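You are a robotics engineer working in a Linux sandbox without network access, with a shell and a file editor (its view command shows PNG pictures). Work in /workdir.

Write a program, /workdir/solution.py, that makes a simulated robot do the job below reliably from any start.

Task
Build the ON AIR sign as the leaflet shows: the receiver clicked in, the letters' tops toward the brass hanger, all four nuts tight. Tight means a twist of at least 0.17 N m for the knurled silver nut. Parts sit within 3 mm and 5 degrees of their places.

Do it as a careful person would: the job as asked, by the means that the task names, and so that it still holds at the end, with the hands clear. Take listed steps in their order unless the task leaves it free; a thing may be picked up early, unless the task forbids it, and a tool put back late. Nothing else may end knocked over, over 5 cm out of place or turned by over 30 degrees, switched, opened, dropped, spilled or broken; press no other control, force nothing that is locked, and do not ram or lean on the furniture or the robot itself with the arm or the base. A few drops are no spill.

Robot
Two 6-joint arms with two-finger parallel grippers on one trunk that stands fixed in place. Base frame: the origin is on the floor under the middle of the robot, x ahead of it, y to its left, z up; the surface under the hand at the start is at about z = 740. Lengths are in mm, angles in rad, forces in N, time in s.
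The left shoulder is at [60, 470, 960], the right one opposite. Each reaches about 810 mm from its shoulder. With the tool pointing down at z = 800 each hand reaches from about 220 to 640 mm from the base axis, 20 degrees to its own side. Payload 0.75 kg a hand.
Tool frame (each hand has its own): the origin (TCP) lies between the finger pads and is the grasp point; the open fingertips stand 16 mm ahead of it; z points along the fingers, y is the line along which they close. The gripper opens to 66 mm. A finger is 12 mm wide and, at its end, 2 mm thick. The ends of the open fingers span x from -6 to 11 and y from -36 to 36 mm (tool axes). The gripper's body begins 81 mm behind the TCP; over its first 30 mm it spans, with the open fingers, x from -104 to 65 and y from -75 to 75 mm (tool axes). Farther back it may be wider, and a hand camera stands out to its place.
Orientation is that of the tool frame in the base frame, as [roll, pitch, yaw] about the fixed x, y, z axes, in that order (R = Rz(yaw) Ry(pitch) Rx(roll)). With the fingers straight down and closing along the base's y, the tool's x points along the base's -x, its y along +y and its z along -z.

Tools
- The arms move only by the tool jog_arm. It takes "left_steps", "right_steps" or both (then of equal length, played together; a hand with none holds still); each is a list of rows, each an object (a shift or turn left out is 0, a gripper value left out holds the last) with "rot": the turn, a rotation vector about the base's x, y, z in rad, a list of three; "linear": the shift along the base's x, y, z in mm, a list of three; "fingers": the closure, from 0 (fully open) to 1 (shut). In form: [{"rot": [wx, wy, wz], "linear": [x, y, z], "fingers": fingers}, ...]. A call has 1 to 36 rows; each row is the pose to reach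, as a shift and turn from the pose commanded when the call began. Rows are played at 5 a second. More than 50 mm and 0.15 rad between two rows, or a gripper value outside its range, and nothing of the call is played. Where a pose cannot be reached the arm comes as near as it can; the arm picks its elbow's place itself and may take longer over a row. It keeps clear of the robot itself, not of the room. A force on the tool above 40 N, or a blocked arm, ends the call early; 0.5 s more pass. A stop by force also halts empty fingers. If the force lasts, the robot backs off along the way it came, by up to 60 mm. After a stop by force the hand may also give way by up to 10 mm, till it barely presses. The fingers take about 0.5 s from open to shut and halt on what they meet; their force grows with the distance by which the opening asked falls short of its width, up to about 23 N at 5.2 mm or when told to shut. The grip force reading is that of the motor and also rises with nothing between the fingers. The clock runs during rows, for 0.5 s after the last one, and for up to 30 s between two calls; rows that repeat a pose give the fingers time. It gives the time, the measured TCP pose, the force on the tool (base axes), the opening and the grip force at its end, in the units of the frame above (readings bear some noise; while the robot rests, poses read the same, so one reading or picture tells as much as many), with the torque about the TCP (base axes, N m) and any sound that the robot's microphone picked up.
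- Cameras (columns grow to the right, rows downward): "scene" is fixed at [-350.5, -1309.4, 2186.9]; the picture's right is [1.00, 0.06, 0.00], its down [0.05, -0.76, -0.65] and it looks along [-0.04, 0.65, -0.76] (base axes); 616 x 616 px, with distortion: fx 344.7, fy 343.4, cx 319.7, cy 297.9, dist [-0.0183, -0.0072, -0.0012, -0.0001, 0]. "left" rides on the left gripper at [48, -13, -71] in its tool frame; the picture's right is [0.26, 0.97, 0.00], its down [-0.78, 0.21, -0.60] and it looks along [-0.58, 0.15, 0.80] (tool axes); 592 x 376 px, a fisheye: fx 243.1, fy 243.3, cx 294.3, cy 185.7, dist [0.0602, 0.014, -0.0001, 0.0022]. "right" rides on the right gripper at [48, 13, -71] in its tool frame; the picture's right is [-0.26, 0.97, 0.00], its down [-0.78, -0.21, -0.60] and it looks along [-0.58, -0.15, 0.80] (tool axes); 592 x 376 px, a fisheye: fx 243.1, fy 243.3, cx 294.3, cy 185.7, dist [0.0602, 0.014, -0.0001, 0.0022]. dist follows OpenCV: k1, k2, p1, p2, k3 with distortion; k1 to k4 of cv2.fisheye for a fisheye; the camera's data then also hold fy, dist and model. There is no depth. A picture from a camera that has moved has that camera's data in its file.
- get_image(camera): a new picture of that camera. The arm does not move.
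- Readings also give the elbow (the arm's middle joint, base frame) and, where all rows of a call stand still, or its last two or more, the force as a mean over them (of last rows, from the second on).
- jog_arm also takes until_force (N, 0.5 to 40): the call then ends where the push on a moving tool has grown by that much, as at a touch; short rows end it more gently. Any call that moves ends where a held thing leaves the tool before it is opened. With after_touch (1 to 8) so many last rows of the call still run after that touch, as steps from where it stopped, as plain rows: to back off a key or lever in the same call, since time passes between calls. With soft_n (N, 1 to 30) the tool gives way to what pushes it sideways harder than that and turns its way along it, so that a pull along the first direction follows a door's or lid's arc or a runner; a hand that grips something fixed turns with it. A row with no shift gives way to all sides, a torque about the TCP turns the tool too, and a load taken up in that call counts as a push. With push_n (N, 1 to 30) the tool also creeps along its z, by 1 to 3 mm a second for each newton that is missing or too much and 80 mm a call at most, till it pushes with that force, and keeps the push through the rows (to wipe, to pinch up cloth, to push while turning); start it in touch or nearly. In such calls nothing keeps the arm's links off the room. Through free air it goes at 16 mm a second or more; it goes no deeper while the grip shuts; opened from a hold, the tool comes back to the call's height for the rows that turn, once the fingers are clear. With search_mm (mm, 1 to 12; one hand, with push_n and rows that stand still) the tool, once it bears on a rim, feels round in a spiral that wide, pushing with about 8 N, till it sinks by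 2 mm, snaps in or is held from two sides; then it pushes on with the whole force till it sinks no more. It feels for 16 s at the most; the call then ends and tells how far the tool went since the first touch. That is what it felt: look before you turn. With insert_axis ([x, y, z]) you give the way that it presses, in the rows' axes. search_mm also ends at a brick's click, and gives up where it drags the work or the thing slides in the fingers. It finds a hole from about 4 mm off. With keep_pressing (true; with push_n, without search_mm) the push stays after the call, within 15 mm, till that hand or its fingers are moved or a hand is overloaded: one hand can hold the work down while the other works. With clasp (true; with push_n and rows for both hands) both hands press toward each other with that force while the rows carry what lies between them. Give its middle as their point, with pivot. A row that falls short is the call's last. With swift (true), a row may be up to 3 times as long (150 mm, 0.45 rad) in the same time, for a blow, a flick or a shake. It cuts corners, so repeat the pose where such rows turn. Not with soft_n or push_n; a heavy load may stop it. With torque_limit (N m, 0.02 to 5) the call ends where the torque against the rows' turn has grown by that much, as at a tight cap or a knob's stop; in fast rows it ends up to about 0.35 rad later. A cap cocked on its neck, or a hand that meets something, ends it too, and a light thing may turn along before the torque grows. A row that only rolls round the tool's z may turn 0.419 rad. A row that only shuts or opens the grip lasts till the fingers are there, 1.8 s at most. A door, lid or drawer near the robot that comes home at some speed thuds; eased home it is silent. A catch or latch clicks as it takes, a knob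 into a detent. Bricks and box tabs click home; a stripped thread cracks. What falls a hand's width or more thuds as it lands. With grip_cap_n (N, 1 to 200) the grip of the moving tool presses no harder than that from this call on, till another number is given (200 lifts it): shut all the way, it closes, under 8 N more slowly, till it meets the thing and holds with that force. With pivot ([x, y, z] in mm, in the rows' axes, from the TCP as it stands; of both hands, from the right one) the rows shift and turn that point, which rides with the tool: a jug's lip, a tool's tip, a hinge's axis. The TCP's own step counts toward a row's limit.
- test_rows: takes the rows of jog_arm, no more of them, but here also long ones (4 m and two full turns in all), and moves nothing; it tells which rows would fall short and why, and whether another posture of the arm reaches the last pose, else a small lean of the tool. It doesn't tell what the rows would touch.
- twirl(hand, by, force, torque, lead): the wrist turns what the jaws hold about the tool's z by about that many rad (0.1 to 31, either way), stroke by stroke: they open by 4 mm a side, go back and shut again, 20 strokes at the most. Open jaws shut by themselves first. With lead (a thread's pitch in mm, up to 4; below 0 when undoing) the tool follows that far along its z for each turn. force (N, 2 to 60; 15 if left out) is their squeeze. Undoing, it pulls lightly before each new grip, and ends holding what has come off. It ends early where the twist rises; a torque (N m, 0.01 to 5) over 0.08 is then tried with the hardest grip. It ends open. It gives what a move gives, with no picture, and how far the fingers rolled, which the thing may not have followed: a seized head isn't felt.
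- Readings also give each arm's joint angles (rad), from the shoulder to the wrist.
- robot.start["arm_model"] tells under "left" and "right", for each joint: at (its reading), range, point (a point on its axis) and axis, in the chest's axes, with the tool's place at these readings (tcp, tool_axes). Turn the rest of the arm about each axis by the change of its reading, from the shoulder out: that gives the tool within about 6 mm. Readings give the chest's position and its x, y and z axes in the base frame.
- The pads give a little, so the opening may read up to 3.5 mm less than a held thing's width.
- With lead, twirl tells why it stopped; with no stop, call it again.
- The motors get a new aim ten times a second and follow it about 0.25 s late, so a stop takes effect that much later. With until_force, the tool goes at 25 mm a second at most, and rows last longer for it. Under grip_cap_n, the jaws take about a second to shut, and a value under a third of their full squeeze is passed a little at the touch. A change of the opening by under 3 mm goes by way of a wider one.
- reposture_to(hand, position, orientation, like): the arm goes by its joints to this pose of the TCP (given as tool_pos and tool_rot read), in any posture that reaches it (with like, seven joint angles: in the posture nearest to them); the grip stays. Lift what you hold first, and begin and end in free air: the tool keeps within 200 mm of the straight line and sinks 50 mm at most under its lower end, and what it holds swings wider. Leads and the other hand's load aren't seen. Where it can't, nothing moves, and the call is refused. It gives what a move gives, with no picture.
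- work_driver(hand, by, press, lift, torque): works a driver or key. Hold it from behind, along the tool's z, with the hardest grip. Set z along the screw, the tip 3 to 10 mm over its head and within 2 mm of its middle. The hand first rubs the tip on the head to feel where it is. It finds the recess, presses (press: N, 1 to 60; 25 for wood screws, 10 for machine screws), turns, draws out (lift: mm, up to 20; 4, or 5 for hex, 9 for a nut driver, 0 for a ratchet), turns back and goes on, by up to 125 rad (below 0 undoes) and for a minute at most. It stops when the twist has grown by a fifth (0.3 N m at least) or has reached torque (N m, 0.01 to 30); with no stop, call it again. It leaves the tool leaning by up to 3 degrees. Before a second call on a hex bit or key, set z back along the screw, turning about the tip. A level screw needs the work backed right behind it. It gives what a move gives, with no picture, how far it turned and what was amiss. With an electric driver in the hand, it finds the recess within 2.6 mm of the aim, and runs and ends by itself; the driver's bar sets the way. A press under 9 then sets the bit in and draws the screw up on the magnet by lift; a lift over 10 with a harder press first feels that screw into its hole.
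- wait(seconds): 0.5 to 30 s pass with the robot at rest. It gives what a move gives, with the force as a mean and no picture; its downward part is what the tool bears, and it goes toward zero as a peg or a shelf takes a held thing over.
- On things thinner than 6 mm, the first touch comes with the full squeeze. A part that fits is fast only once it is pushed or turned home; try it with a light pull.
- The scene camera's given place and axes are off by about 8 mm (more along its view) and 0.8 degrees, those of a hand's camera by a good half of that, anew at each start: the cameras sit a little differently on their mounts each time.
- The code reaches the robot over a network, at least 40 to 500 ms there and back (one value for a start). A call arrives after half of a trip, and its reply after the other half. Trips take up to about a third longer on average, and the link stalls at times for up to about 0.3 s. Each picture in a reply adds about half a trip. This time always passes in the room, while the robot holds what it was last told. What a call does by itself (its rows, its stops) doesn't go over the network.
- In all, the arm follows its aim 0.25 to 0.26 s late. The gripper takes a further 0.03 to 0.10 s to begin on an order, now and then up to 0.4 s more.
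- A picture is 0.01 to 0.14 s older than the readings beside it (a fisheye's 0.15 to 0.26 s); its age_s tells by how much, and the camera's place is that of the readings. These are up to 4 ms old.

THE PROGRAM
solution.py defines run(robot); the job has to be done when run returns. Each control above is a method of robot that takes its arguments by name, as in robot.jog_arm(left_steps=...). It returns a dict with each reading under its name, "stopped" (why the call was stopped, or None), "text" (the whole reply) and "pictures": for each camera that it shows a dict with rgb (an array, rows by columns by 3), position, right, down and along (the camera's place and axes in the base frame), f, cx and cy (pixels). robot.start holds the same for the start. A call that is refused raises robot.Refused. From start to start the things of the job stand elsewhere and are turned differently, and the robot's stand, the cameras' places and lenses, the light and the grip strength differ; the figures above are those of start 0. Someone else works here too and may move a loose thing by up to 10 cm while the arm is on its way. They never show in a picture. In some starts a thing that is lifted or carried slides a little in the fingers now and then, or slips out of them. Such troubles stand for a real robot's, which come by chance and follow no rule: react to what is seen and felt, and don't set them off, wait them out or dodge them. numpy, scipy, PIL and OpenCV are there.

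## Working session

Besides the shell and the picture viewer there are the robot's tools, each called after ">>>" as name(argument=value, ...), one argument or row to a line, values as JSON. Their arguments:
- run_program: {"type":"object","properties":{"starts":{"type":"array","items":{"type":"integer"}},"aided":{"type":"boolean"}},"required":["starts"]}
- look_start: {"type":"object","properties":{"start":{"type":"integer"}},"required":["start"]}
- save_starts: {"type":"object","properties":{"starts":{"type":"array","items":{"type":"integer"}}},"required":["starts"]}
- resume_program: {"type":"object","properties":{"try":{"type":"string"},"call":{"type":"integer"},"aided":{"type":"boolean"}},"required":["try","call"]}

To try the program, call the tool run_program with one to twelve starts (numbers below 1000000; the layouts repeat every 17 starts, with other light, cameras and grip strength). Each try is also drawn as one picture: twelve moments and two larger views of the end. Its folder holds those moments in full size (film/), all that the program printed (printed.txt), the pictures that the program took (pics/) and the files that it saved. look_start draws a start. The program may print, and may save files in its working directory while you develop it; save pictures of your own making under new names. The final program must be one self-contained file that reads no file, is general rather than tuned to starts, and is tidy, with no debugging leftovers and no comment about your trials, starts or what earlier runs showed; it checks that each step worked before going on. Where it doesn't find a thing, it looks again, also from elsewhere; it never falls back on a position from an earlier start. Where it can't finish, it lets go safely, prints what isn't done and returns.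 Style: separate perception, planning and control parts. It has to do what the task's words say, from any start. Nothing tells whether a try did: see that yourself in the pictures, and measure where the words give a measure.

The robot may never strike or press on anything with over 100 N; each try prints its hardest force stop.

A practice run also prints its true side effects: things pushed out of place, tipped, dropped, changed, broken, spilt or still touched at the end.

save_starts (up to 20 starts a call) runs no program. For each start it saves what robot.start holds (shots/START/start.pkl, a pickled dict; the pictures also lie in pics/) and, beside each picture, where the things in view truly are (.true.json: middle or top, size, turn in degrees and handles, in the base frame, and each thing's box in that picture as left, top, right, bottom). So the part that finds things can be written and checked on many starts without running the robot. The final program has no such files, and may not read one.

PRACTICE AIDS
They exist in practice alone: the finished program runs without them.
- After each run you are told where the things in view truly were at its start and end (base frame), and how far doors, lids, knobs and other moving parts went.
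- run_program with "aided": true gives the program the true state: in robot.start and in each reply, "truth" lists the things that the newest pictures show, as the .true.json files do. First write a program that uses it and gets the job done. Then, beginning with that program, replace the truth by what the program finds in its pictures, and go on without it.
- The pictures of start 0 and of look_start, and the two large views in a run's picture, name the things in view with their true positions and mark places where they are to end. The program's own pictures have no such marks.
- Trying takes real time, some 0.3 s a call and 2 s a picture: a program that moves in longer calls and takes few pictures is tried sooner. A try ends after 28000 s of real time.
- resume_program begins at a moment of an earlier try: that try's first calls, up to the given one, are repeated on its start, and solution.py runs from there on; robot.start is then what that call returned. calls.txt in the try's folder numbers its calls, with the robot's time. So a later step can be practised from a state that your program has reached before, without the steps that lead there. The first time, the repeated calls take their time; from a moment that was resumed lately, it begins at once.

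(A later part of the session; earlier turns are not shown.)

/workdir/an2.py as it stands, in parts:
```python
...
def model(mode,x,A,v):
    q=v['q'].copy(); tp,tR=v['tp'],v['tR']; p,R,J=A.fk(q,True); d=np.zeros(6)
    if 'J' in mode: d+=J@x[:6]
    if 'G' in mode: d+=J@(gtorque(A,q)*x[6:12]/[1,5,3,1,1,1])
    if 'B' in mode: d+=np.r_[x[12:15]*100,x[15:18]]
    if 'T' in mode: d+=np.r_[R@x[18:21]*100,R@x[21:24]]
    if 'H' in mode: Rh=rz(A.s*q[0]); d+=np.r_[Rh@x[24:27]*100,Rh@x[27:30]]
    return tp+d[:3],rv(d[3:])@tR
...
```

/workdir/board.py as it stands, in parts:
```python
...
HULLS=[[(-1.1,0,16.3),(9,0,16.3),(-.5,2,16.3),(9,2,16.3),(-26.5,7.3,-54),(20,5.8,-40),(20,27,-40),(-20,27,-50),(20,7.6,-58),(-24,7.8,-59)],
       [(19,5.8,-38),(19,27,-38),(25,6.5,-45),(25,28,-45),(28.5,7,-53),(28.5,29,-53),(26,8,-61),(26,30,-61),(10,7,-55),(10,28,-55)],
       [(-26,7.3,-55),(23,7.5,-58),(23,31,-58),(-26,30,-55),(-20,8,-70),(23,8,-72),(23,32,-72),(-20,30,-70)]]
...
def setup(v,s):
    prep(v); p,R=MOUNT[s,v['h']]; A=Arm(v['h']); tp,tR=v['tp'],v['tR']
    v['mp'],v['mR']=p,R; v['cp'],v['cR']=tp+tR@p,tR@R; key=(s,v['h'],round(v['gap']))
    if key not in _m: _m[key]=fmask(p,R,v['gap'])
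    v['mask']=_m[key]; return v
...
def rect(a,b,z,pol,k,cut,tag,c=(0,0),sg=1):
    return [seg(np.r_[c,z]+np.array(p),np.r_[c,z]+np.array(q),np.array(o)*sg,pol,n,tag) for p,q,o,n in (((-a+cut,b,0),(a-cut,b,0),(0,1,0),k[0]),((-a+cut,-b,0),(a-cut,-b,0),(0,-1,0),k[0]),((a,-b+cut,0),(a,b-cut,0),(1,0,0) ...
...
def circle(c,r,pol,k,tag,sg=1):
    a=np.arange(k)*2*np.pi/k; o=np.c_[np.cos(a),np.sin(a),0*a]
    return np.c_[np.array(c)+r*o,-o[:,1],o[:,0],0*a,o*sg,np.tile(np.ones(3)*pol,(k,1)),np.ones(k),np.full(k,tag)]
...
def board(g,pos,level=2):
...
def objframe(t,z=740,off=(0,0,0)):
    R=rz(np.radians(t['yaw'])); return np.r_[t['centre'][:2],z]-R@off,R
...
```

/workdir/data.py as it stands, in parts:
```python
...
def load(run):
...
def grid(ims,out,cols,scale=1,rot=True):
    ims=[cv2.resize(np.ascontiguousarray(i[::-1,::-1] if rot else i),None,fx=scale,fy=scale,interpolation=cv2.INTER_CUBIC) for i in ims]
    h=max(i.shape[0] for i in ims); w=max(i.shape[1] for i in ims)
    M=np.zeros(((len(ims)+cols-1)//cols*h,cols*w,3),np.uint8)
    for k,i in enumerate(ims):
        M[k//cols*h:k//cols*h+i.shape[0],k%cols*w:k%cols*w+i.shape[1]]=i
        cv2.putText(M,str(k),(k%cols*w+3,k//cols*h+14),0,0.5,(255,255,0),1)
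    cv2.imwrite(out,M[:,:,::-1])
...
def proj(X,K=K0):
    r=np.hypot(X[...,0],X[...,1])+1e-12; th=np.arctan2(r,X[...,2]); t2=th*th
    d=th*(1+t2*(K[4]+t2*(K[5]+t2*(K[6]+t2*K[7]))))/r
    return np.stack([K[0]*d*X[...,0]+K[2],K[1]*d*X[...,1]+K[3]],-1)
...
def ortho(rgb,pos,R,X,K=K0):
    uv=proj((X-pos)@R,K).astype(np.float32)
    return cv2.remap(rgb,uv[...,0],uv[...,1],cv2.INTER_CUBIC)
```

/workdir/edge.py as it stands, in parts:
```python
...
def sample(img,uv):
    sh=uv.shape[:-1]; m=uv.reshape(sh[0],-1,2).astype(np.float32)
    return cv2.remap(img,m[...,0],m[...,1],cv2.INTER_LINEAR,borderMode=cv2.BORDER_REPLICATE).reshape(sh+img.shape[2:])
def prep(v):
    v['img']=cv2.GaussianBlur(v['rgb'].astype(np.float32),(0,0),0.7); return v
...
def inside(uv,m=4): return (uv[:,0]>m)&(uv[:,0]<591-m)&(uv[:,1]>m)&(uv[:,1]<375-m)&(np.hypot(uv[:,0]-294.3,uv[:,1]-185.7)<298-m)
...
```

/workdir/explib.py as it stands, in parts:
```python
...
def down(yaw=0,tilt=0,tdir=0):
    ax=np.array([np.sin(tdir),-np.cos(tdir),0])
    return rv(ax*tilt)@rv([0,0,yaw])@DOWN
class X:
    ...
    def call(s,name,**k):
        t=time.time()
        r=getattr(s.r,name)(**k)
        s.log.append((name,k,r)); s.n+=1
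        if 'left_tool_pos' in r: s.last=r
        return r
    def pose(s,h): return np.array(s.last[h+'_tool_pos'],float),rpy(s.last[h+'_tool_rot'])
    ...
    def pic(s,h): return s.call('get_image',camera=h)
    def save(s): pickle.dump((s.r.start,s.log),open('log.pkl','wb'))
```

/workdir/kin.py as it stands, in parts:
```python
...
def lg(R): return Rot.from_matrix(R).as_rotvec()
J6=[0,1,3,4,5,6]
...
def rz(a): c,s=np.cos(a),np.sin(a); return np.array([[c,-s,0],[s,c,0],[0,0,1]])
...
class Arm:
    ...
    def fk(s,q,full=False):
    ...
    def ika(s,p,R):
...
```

View /workdir/tmp/a.png

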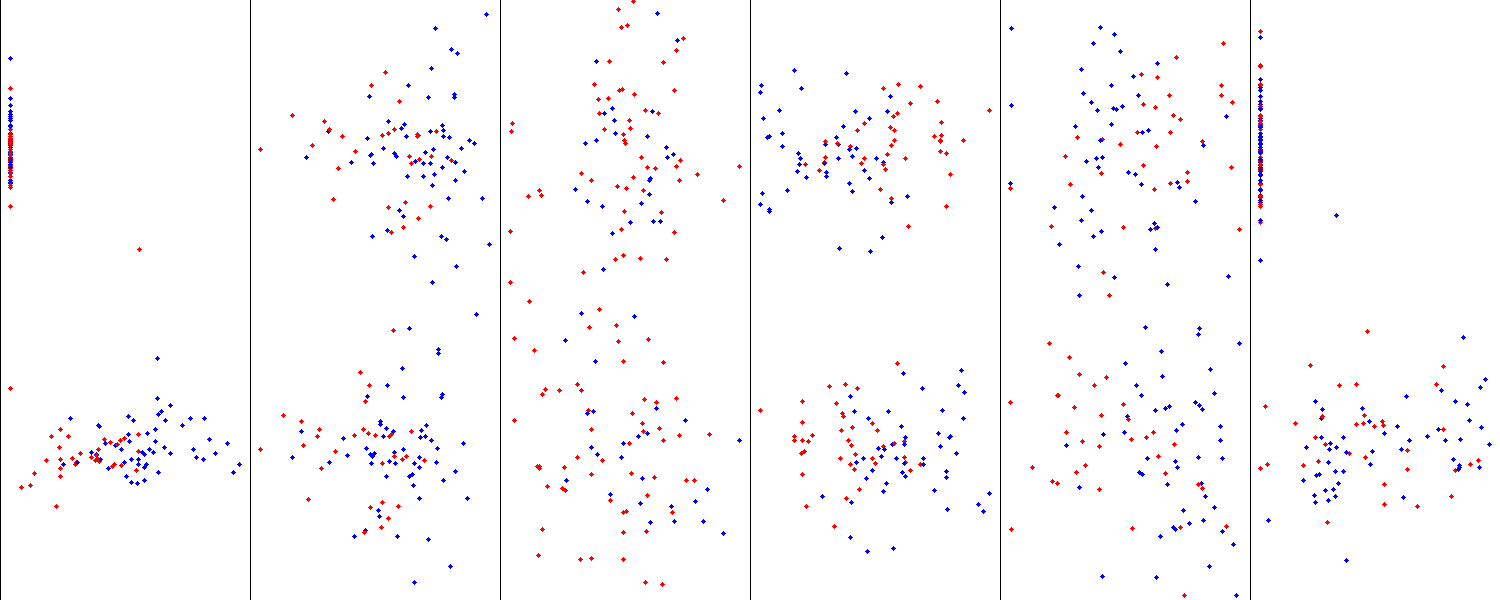

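```bash
cd /workdir
cat > e3.py <<'E'
def run(robot):
    x=X(robot); out=[]
    try:
        x.call('jog_arm',left_steps=[dict(linear=[0,40*i,0]) for i in range(1,7)])
        h='right'; A=Arm(h); pc,Rc=x.pose(h)
        def to(qs,tag,**k):
            nonlocal pc,Rc
            P=[A.fk(q) for q in qs]
            r=x.call('jog_arm',right_steps=[dict(linear=list(p-pc),rot=list(lg(R@Rc.T))) for p,R in P],**k)
            pc,Rc=P[-1]; out.append((tag,qs[-1],r)); return r
        q0=A.ika(pc,Rc)
        for P,R in (([390,-84,860],down(0.5)),([300,-300,830],down(0.5))):
            q1=A.ika(np.array(P,float),R)
            to([q0+(q1-q0)*min(i/12,1) for i in range(1,15)],'move'); q0=q1
            sg=np.array([1,1,-1,1,-1,1]); 
            for a in list(range(1,9))+list(range(7,-9,-1))+list(range(-7,1)):
                to([q0+sg*a*0.004],'step')
                if a in (8,-8):
                    if P[0]>350: x.pic(h)
                    for k in range(3): out.append(('wait',q0+sg*a*0.004,x.call('wait',seconds=1.5)))
            for amp,n in ((0.03,16),(0.02,12),(0.03,30)):
                for s in (1,-1):
                    to([q0+s*sg*0.04]*2,'pre'); to([q0]*2,'ret')
                    to([q0+sg*amp*(1-i/n)*(-1)**i for i in range(n+1)]+[q0],'dith')
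            for s in (1,-1):
                to([q0+s*sg*0.04]*2,'pre'); to([q0]*2,'ret')
                to([q0+sg*0.022*(1-(i//2)/8)*(-1)**(i//2) for i in range(17)]+[q0],'dith2')
    finally:
        x.save(); pickle.dump(out,open('out.pkl','wb'))
E
cat kin.py explib.py e3.py > solution.py
```

```text
(no output)
```

>>> run_program(
  starts=[6,10],
)

```text
start 6: the program ran to its end; ended at 211 s after 129 calls; force stops 0; side effects: none; picture: runs/004_start6/film.png
truly, at the start (base frame, mm): studded back board middle [418.0, -42.0, 774.0], turned -83.0 degrees; gold frame middle [495.0, 240.0, 757.0], turned -90.0 degrees; lettered clear plate middle [432.0, -396.0, 759.0], turned 87.0 degrees; long silver spacer middle [555.0, -24.0, 752.0], turned 22.0 degrees; short black spacer middle [254.0, 118.0, 747.0], turned 169.0 degrees; long silver spacer middle [543.0, -169.0, 752.0], turned 105.0 degrees; short black spacer middle [487.0, -193.0, 747.0], turned 16.0 degrees; long silver spacer middle [292.0, -40.0, 752.0], turned -114.0 degrees; short black spacer middle [334.0, 217.0, 747.0], turned 94.0 degrees; long silver spacer middle [294.0, -451.0, 752.0], turned 52.0 degrees; short black spacer middle [341.0, -201.0, 747.0], turned -171.0 degrees; white receiver middle [274.0, 24.0, 748.0], turned -11.0 degrees; knurled silver nut middle [320.0, 372.0, 747.0], turned 48.0 degrees; knurled silver nut middle [250.0, -102.0, 747.0], turned 139.0 degrees; knurled silver nut middle [299.0, 275.0, 747.0], turned 126.0 degrees; knurled silver nut middle [248.0, -337.0, 747.0], turned -118.0 degrees
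truly, at the end (base frame, mm): studded back board middle [418.0, -42.0, 774.0], turned -83.0 degrees; gold frame middle [495.0, 240.0, 757.0], turned -90.0 degrees; lettered clear plate middle [432.0, -396.0, 759.0], turned 87.0 degrees; long silver spacer middle [555.0, -24.0, 752.0], turned 22.0 degrees; short black spacer middle [254.0, 118.0, 747.0], turned 169.0 degrees; long silver spacer middle [543.0, -169.0, 752.0], turned 105.0 degrees; short black spacer middle [487.0, -193.0, 747.0], turned 16.0 degrees; long silver spacer middle [292.0, -40.0, 752.0], turned -114.0 degrees; short black spacer middle [334.0, 217.0, 747.0], turned 94.0 degrees; long silver spacer middle [294.0, -451.0, 752.0], turned 52.0 degrees; short black spacer middle [341.0, -201.0, 747.0], turned -171.0 degrees; white receiver middle [274.0, 24.0, 748.0], turned -11.0 degrees; knurled silver nut middle [320.0, 372.0, 747.0], turned 48.0 degrees; knurled silver nut middle [250.0, -102.0, 747.0], turned 139.0 degrees; knurled silver nut middle [299.0, 275.0, 747.0], turned 126.0 degrees; knurled silver nut middle [248.0, -337.0, 747.0], turned -118.0 degrees

start 10: the program ran to its end; ended at 193 s after 129 calls; force stops 0; side effects: none; picture: runs/004_start10/film.png
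truly, at the start (base frame, mm): studded back board middle [433.0, 74.0, 774.0], turned -84.0 degrees; gold frame middle [495.0, 340.0, 757.0], turned -90.0 degrees; lettered clear plate middle [412.0, -294.0, 760.0], turned -179.0 degrees; long silver spacer middle [261.0, 402.0, 752.0], turned -18.0 degrees; long silver spacer middle [291.0, -127.0, 752.0], turned 4.0 degrees; short black spacer middle [516.0, -73.0, 747.0], turned 56.0 degrees; long silver spacer middle [236.0, 248.0, 752.0], turned 109.0 degrees; short black spacer middle [388.0, 279.0, 747.0], turned -43.0 degrees; long silver spacer middle [561.0, 9.0, 752.0], turned 155.0 degrees; short black spacer middle [361.0, -280.0, 747.0], turned -69.0 degrees; white receiver middle [281.0, -41.0, 748.0], turned -26.0 degrees; knurled silver nut middle [331.0, 214.0, 747.0], turned 91.0 degrees; knurled silver nut middle [595.0, -54.0, 747.0], turned -137.0 degrees; knurled silver nut middle [295.0, 157.0, 747.0], turned 147.0 degrees; knurled silver nut middle [355.0, -181.0, 747.0], turned 176.0 degrees; studio sign leaflet middle [746.0, 129.0, 873.0], turned -85.0 degrees
truly, at the end (base frame, mm): studded back board middle [433.0, 74.0, 774.0], turned -84.0 degrees; gold frame middle [495.0, 340.0, 757.0], turned -90.0 degrees; lettered clear plate middle [412.0, -294.0, 760.0], turned -179.0 degrees; long silver spacer middle [261.0, 402.0, 752.0], turned -18.0 degrees; short black spacer middle [516.0, -73.0, 747.0], turned 56.0 degrees; long silver spacer middle [236.0, 248.0, 752.0], turned 109.0 degrees; short black spacer middle [388.0, 279.0, 747.0], turned -43.0 degrees; long silver spacer middle [561.0, 9.0, 752.0], turned 155.0 degrees; short black spacer middle [361.0, -280.0,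 747.0], turned -69.0 degrees; white receiver middle [281.0, -41.0, 748.0], turned -26.0 degrees; knurled silver nut middle [331.0, 214.0, 747.0], turned 91.0 degrees; knurled silver nut middle [595.0, -54.0, 747.0], turned -137.0 degrees; knurled silver nut middle [295.0, 157.0, 747.0], turned 147.0 degrees; shipping label middle [458.0, 705.0, 815.0], turned -90.0 degrees; label feeder middle [496.0, 705.0, 777.0], turned -90.0 degrees; teal mailer right inner wall middle [365.0, 856.0, 741.0], turned to 0.0 degrees (shut 90.0, open 0.0)
truly, parts that move: teal mailer right inner wall turns from 90 (shut) to 0 (open) degrees: 0 at the start, 0 to 0 on the way, 0 at the end
```

```bash
cd /workdir; python3 - <<'E'
from data import *
np.set_printoptions(precision=1,suppress=True,linewidth=200)
for run in ('004_start6','004_start10'):
    out=pickle.load(open(f'runs/{run}/out.pkl','rb')); n=0
    im=np.full((500,1500,3),255,np.uint8); seg=-1; prev=None
    for tag,qc,r in out:
        q=np.array(r['right_joint angles'])[J6]
        if tag=='move': seg+=1; q0=qc; prev=None
        if tag in('step','wait'):
            cur=[(int(250*j+125+(qc-q0)[j]*3000),int(250*seg+125-(q-q0)[j]*3000)) for j in range(6)]
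            for j in range(6):
                cv2.circle(im,cur[j],2,(255,0,0) if tag=='step' else (0,0,255),-1)
                if prev: cv2.line(im,prev[j],cur[j],(200,150,150))
                cv2.line(im,(250*j+25,250*seg+225),(250*j+225,250*seg+25),(0,200,0))
            prev=cur
        if tag!='step' and tag!='pre' and (run[-1]=='6' or tag[:4]=='dith'): print(tag,(q-qc)*1e3,r['right_wrist_force'],r['t'],r['stopped'] or '')
    cv2.imwrite(f'tmp/{run}.png',im)
cv2.imwrite('tmp/a.png',np.vstack([cv2.imread('tmp/004_start6.png'),cv2.imread('tmp/004_start10.png')]))
E
```

```text
move [ -6.5  -8.5  27.6   9.  -10.7  -0.5] [-7.3, -9.0, 1.0] 5.4 
wait [ -3.5  -9.5  28.6   1.  -10.7  -6.5] [-6.2, -9.9, 1.1] 15.7 
wait [ -3.5  -9.5  26.6   1.  -10.7  -6.5] [-6.3, -7.9, 1.2] 17.9 
wait [ -3.5  -7.5  26.6   1.  -10.7  -6.5] [-4.6, -7.3, 1.5] 20.2 
wait [  2.5  13.5  11.6   8.  -13.7  -1.5] [7.7, 9.1, -3.0] 37.9 
wait [  2.5  13.5  13.6   8.  -13.7  -1.5] [7.3, 9.1, -2.8] 40.1 
wait [  1.5  11.5  13.6   8.  -13.7  -1.5] [6.2, 7.4, -2.4] 42.3 
ret [ -1.5  15.5  14.6   7.  -14.7  -0.5] [8.6, 8.6, -2.2] 52.1 
dith [-3.5  3.5 20.6  7.  -8.7 -3.5] [-0.3, -1.1, -1.0] 56.4 
ret [ -4.5 -20.5  41.6   7.  -12.7 -10.5] [-8.0, -9.5, 0.8] 58.7 
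dith [ 0.5  0.5 15.6  7.  -7.7 -2.5] [-4.0, -4.0, 0.1] 63.1 
ret [-6.5 21.5  0.6  9.  -3.7 -5.5] [8.8, 11.1, -2.4] 65.3 
dith [ -3.5   9.5  17.6   3.  -10.7  -5.5] [3.2, 3.1, -2.4] 68.8 
ret [ -3.5 -10.5  26.6   7.   -8.7 -12.5] [-8.1, -9.2, 0.2] 71.1 
dith [ -1.5   0.5  15.6   3.  -12.7  -5.5] [-0.2, 1.1, 0.1] 74.6 
ret [ -4.5  17.5  12.6  14.  -14.7  -3.5] [8.3, 10.9, -3.4] 76.9 
dith [-3.5  3.5 12.6  7.  -7.7 -5.5] [2.0, 3.1, -0.1] 84.0 
ret [ -3.5 -15.5  40.6   7.  -15.7 -10.5] [-6.9, -9.5, 0.4] 86.3 
dith [ -3.5   2.5  24.6   5.  -12.7  -3.5] [-3.0, -2.9, -1.7] 93.4 
ret [ -6.5  14.5  12.6  14.  -10.7  -5.5] [8.5, 10.2, -2.7] 95.7 
dith2 [-1.5  0.5 19.6  9.  -8.7 -9.5] [-4.8, -5.2, -0.4] 100.0 
ret [ -4.5 -13.5  34.6   5.  -12.7 -12.5] [-7.7, -8.7, 1.4] 102.3 
dith2 [-3.5 -1.5 22.6  5.  -8.7 -7.5] [-6.0, -6.2, -1.2] 106.6 
move [-0.3 -4.1  2.3 10.   6.2 -8.3] [6.3, 4.7, -2.9] 110.1 
wait [ -9.3 -17.1  13.3  15.    8.2 -21.3] [-4.4, -4.0, 0.5] 119.7 
wait [ -9.3 -17.1  11.3  15.    8.2 -21.3] [-3.0, -3.5, 1.7] 121.9 
wait [ -7.3 -17.1  11.3  15.    8.2 -21.3] [-3.3, -3.6, 1.4] 124.2 
wait [ -6.3  -9.1   5.3  16.    5.2 -19.3] [4.8, 3.9, -1.9] 141.8 
wait [ -6.3  -9.1   7.3  16.    5.2 -19.3] [3.7, 1.7, -2.0] 144.0 
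wait [ -6.3  -9.1   7.3  16.    5.2 -19.3] [4.0, 2.3, -2.6] 146.2 
ret [ -9.3  -1.1   0.3  19.    2.2 -25.3] [5.6, 4.4, -3.1] 156.1 
dith [ -5.3 -15.1  12.3  14.    2.2 -15.3] [-0.1, 0.4, 0.3] 160.4 
ret [ -7.3 -20.1  16.3  10.    9.2 -15.3] [-4.8, -3.7, 1.7] 162.7 
dith [ -5.3 -13.1  11.3  14.    4.2 -13.3] [-1.0, -1.5, -1.7] 167.1 
ret [ -0.3  -6.1   5.3  23.   -0.8 -11.3] [5.1, 5.4, -4.1] 169.3 
dith [ -7.3 -15.1   9.3  14.    6.2 -20.3] [0.4, -0.9, -1.0] 172.9 
ret [-10.3 -18.1  14.3  17.    6.2 -23.3] [-5.1, -4.9, 1.0] 175.2 
dith [ -5.3 -11.1   9.3  17.    6.2 -18.3] [0.8, 0.3, -3.1] 178.7 
ret [ -5.3  -6.1   2.3  19.    4.2 -18.3] [6.4, 4.1, -3.8] 180.9 
dith [ -7.3 -15.1  11.3  17.    6.2 -20.3] [-0.3, -0.3, -1.1] 188.1 
ret [ -9.3 -23.1  12.3  16.   16.2 -22.3] [-4.8, -3.4, 1.6] 190.3 
dith [ -7.3 -13.1   9.3  14.    2.2 -11.3] [1.1, 0.6, -1.1] 197.5 
ret [ -2.3  -6.1   2.3  19.    4.2 -11.3] [5.8, 4.8, -3.3] 199.7 
dith2 [ -3.3 -13.1   5.3  14.    6.2 -18.3] [2.7, 0.7, 0.4] 204.1 
ret [ -7.3 -23.1  23.3  12.    2.2 -17.3] [-4.9, -3.8, 1.4] 206.4 
dith2 [-10.3 -13.1   9.3  14.    4.2 -20.3] [0.5, 0.8, 0.2] 210.7 
dith [-3.5  5.5 10.6 16.   4.3 -9.5] [-1.4, -1.3, -2.5] 50.1 
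dith [-4.5  0.5 14.6 12.   1.3 -7.5] [1.1, -0.5, -1.0] 56.3 
dith [-4.5  7.5 10.6 14.   4.3 -9.5] [-0.7, -1.1, -2.8] 61.9 
dith [ -4.5  -1.5   8.6  14.    1.3 -10.5] [-1.0, -0.2, -0.8] 67.2 
dith [-4.5  5.5 14.6 14.   1.3 -9.5] [3.4, 3.6, -2.5] 76.3 
dith [-3.5  0.5  8.6 14.   1.3 -9.5] [2.2, 2.7, -0.2] 85.4 
dith2 [-4.5  2.5  7.6 14.   6.3 -9.5] [-2.1, -2.1, -1.6] 91.5 
dith2 [ -6.5  -1.5   7.6  14.    4.3 -12.5] [-0.8, -1.0, 0.1] 97.7 
dith [-10.3 -20.1   5.3  28.   25.2 -36.3] [-3.1, -0.3, -2.2] 145.5 
dith [-10.3 -20.1   0.3  24.   25.2 -32.3] [1.3, 0.4, -1.5] 151.6 
dith [-10.3 -20.1   0.3  26.   26.2 -36.3] [2.7, 1.7, -1.2] 157.0 
dith [-10.3 -20.1   4.3  28.   23.2 -34.3] [-1.8, 0.4, -0.2] 162.4 
dith [-12.3 -20.1   0.3  30.   25.2 -37.3] [1.0, 1.7, -0.6] 171.3 
dith [-12.3 -22.1   2.3  26.   25.2 -30.3] [1.8, 1.0, 0.0] 180.3 
dith2 [ -7.3 -18.1  -1.7  19.   26.2 -20.3] [0.5, 0.9, -2.2] 186.5 
dith2 [-14.3 -18.1   0.3  30.   25.2 -36.3] [-0.9, -0.7, -1.4] 192.6 
```

View /workdir/tmp/a.png

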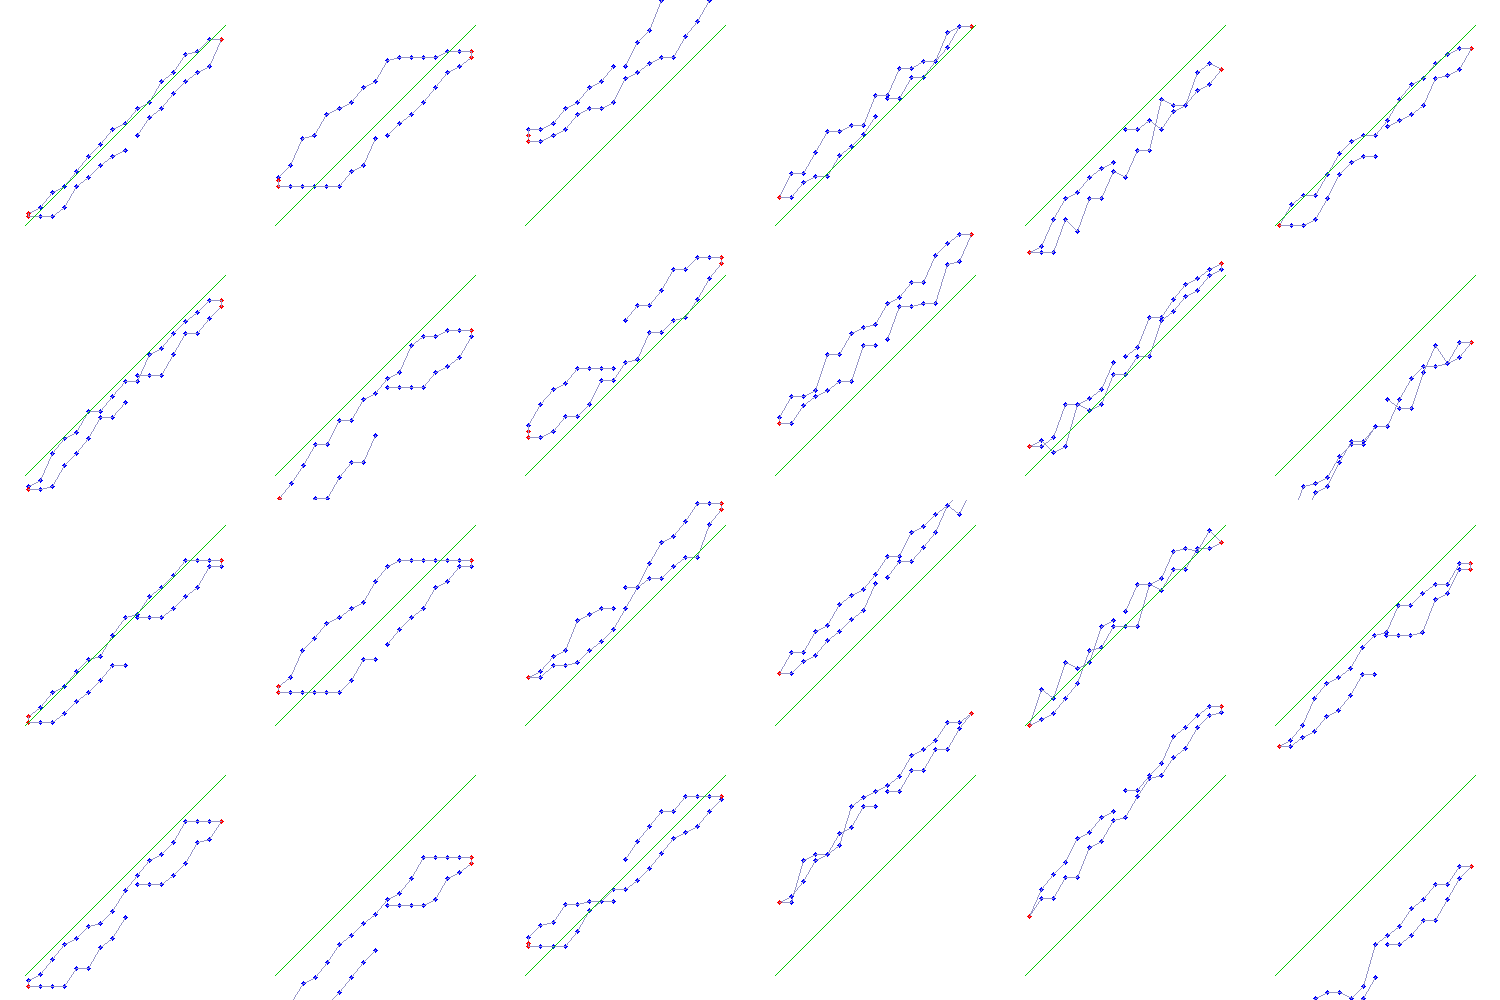

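```bash
cd /workdir
cat > cal.py <<'E'
from board import *
exec(open('an2.py').read().split('for mode in')[0])
ALL=[]
for s in (3,6,10,16):
    W=[v for v in V if v['s']==s]; st,U=load(f'003_start{s}'); o,Ro=objframe(st['truth'][0],off=(0,12,0)); o=o+[0,0,.7]
    def f(x):
        oo=o+np.r_[x[0:2],0]; RR=rz(x[2])@Ro; r=[]
        for v in W:
            k=v['h']=='left'; p,R=model('JB',x[3+30*k:33+30*k],Arm(v['h']),v)
            cp,cR=oo+RR@v['f']['pos'],RR@v['f']['R']; Rt=cR@v['mR'].T; pt=cp-Rt@v['mp']
            r+=list(np.r_[pt-p,np.degrees(lg(Rt@R.T))]/[.7,.7,.7,.15,.15,.15])
        return np.r_[r,x[:3]/[.3,.3,.005],x[3:]/.04]
    x=np.zeros(63)
    for i in range(2):
        r=f(x); Jx=np.array([(f(x+e*1e-5)-r)/1e-5 for e in np.eye(63)]).T; x-=np.linalg.lstsq(Jx,r,rcond=None)[0]
    for v in U:
        setup(v,s); k=v['h']=='left'; p,R=model('JB',x[3+30*k:33+30*k],Arm(v['h']),v); v['wp'],v['wR']=p+R@v['mp'],R@v['mR']; v['s']=s; v['T']=st['truth']; del v['img']; ALL.append(v)
pickle.dump(ALL,open('tmp/all.pkl','wb'))
E
python3 cal.py; cat > frame.py <<'E'
from board import *
ALL=[prep(v) for v in pickle.load(open('tmp/all.pkl','rb'))]
def thing(v,n): return [t for t in v['T'] if n in t['name']]
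def visfrac(v,P,p,R):
    uv=proj((P-p)@R); return (inside(uv)&(sample(v['mask'],uv[:,None])[:,0]==0)).mean()
def rectify(v,p,R,z,res=.3,a=110,b=85):
    xs=np.arange(-a,a,res); ys=np.arange(b,-b,-res); X=np.stack(np.broadcast_arrays(xs[None],ys[:,None],z),-1)
    im=ortho(v['rgb'],p,R,X)
    for x in range(-a,a+1,10):
        for y in range(-80,81,10): cv2.circle(im,(int((x+a)/res),int((b-y)/res)),1,(0,0,255) if x*y==0 else (0,255,0),-1)
    return im
if __name__=='__main__':
    ims=[]
    for n,z,ss in (('frame',759,(6,16)),('plate',765,(3,6,10,16))):
        for s in ss:
            c=[]
            for v in ALL:
                if v['s']!=s: continue
                o,Ro=objframe(thing(v,n)[0],z); p,R=(v['wp']-o)@Ro,Ro.T@v['wR']
                c.append((visfrac(v,np.vstack(rect(100,75,0,0,(10,10),0,0))[:,:3],p,R)-np.hypot(*p[:2])/500-p[2]/2000,len(c),v,p,R))
            _,_,v,p,R=max(c); ims.append(rectify(v,p,R,0))
    grid(ims,'tmp/a.png',2,1,False)
E
python3 frame.py
```

```text
(no output)
```

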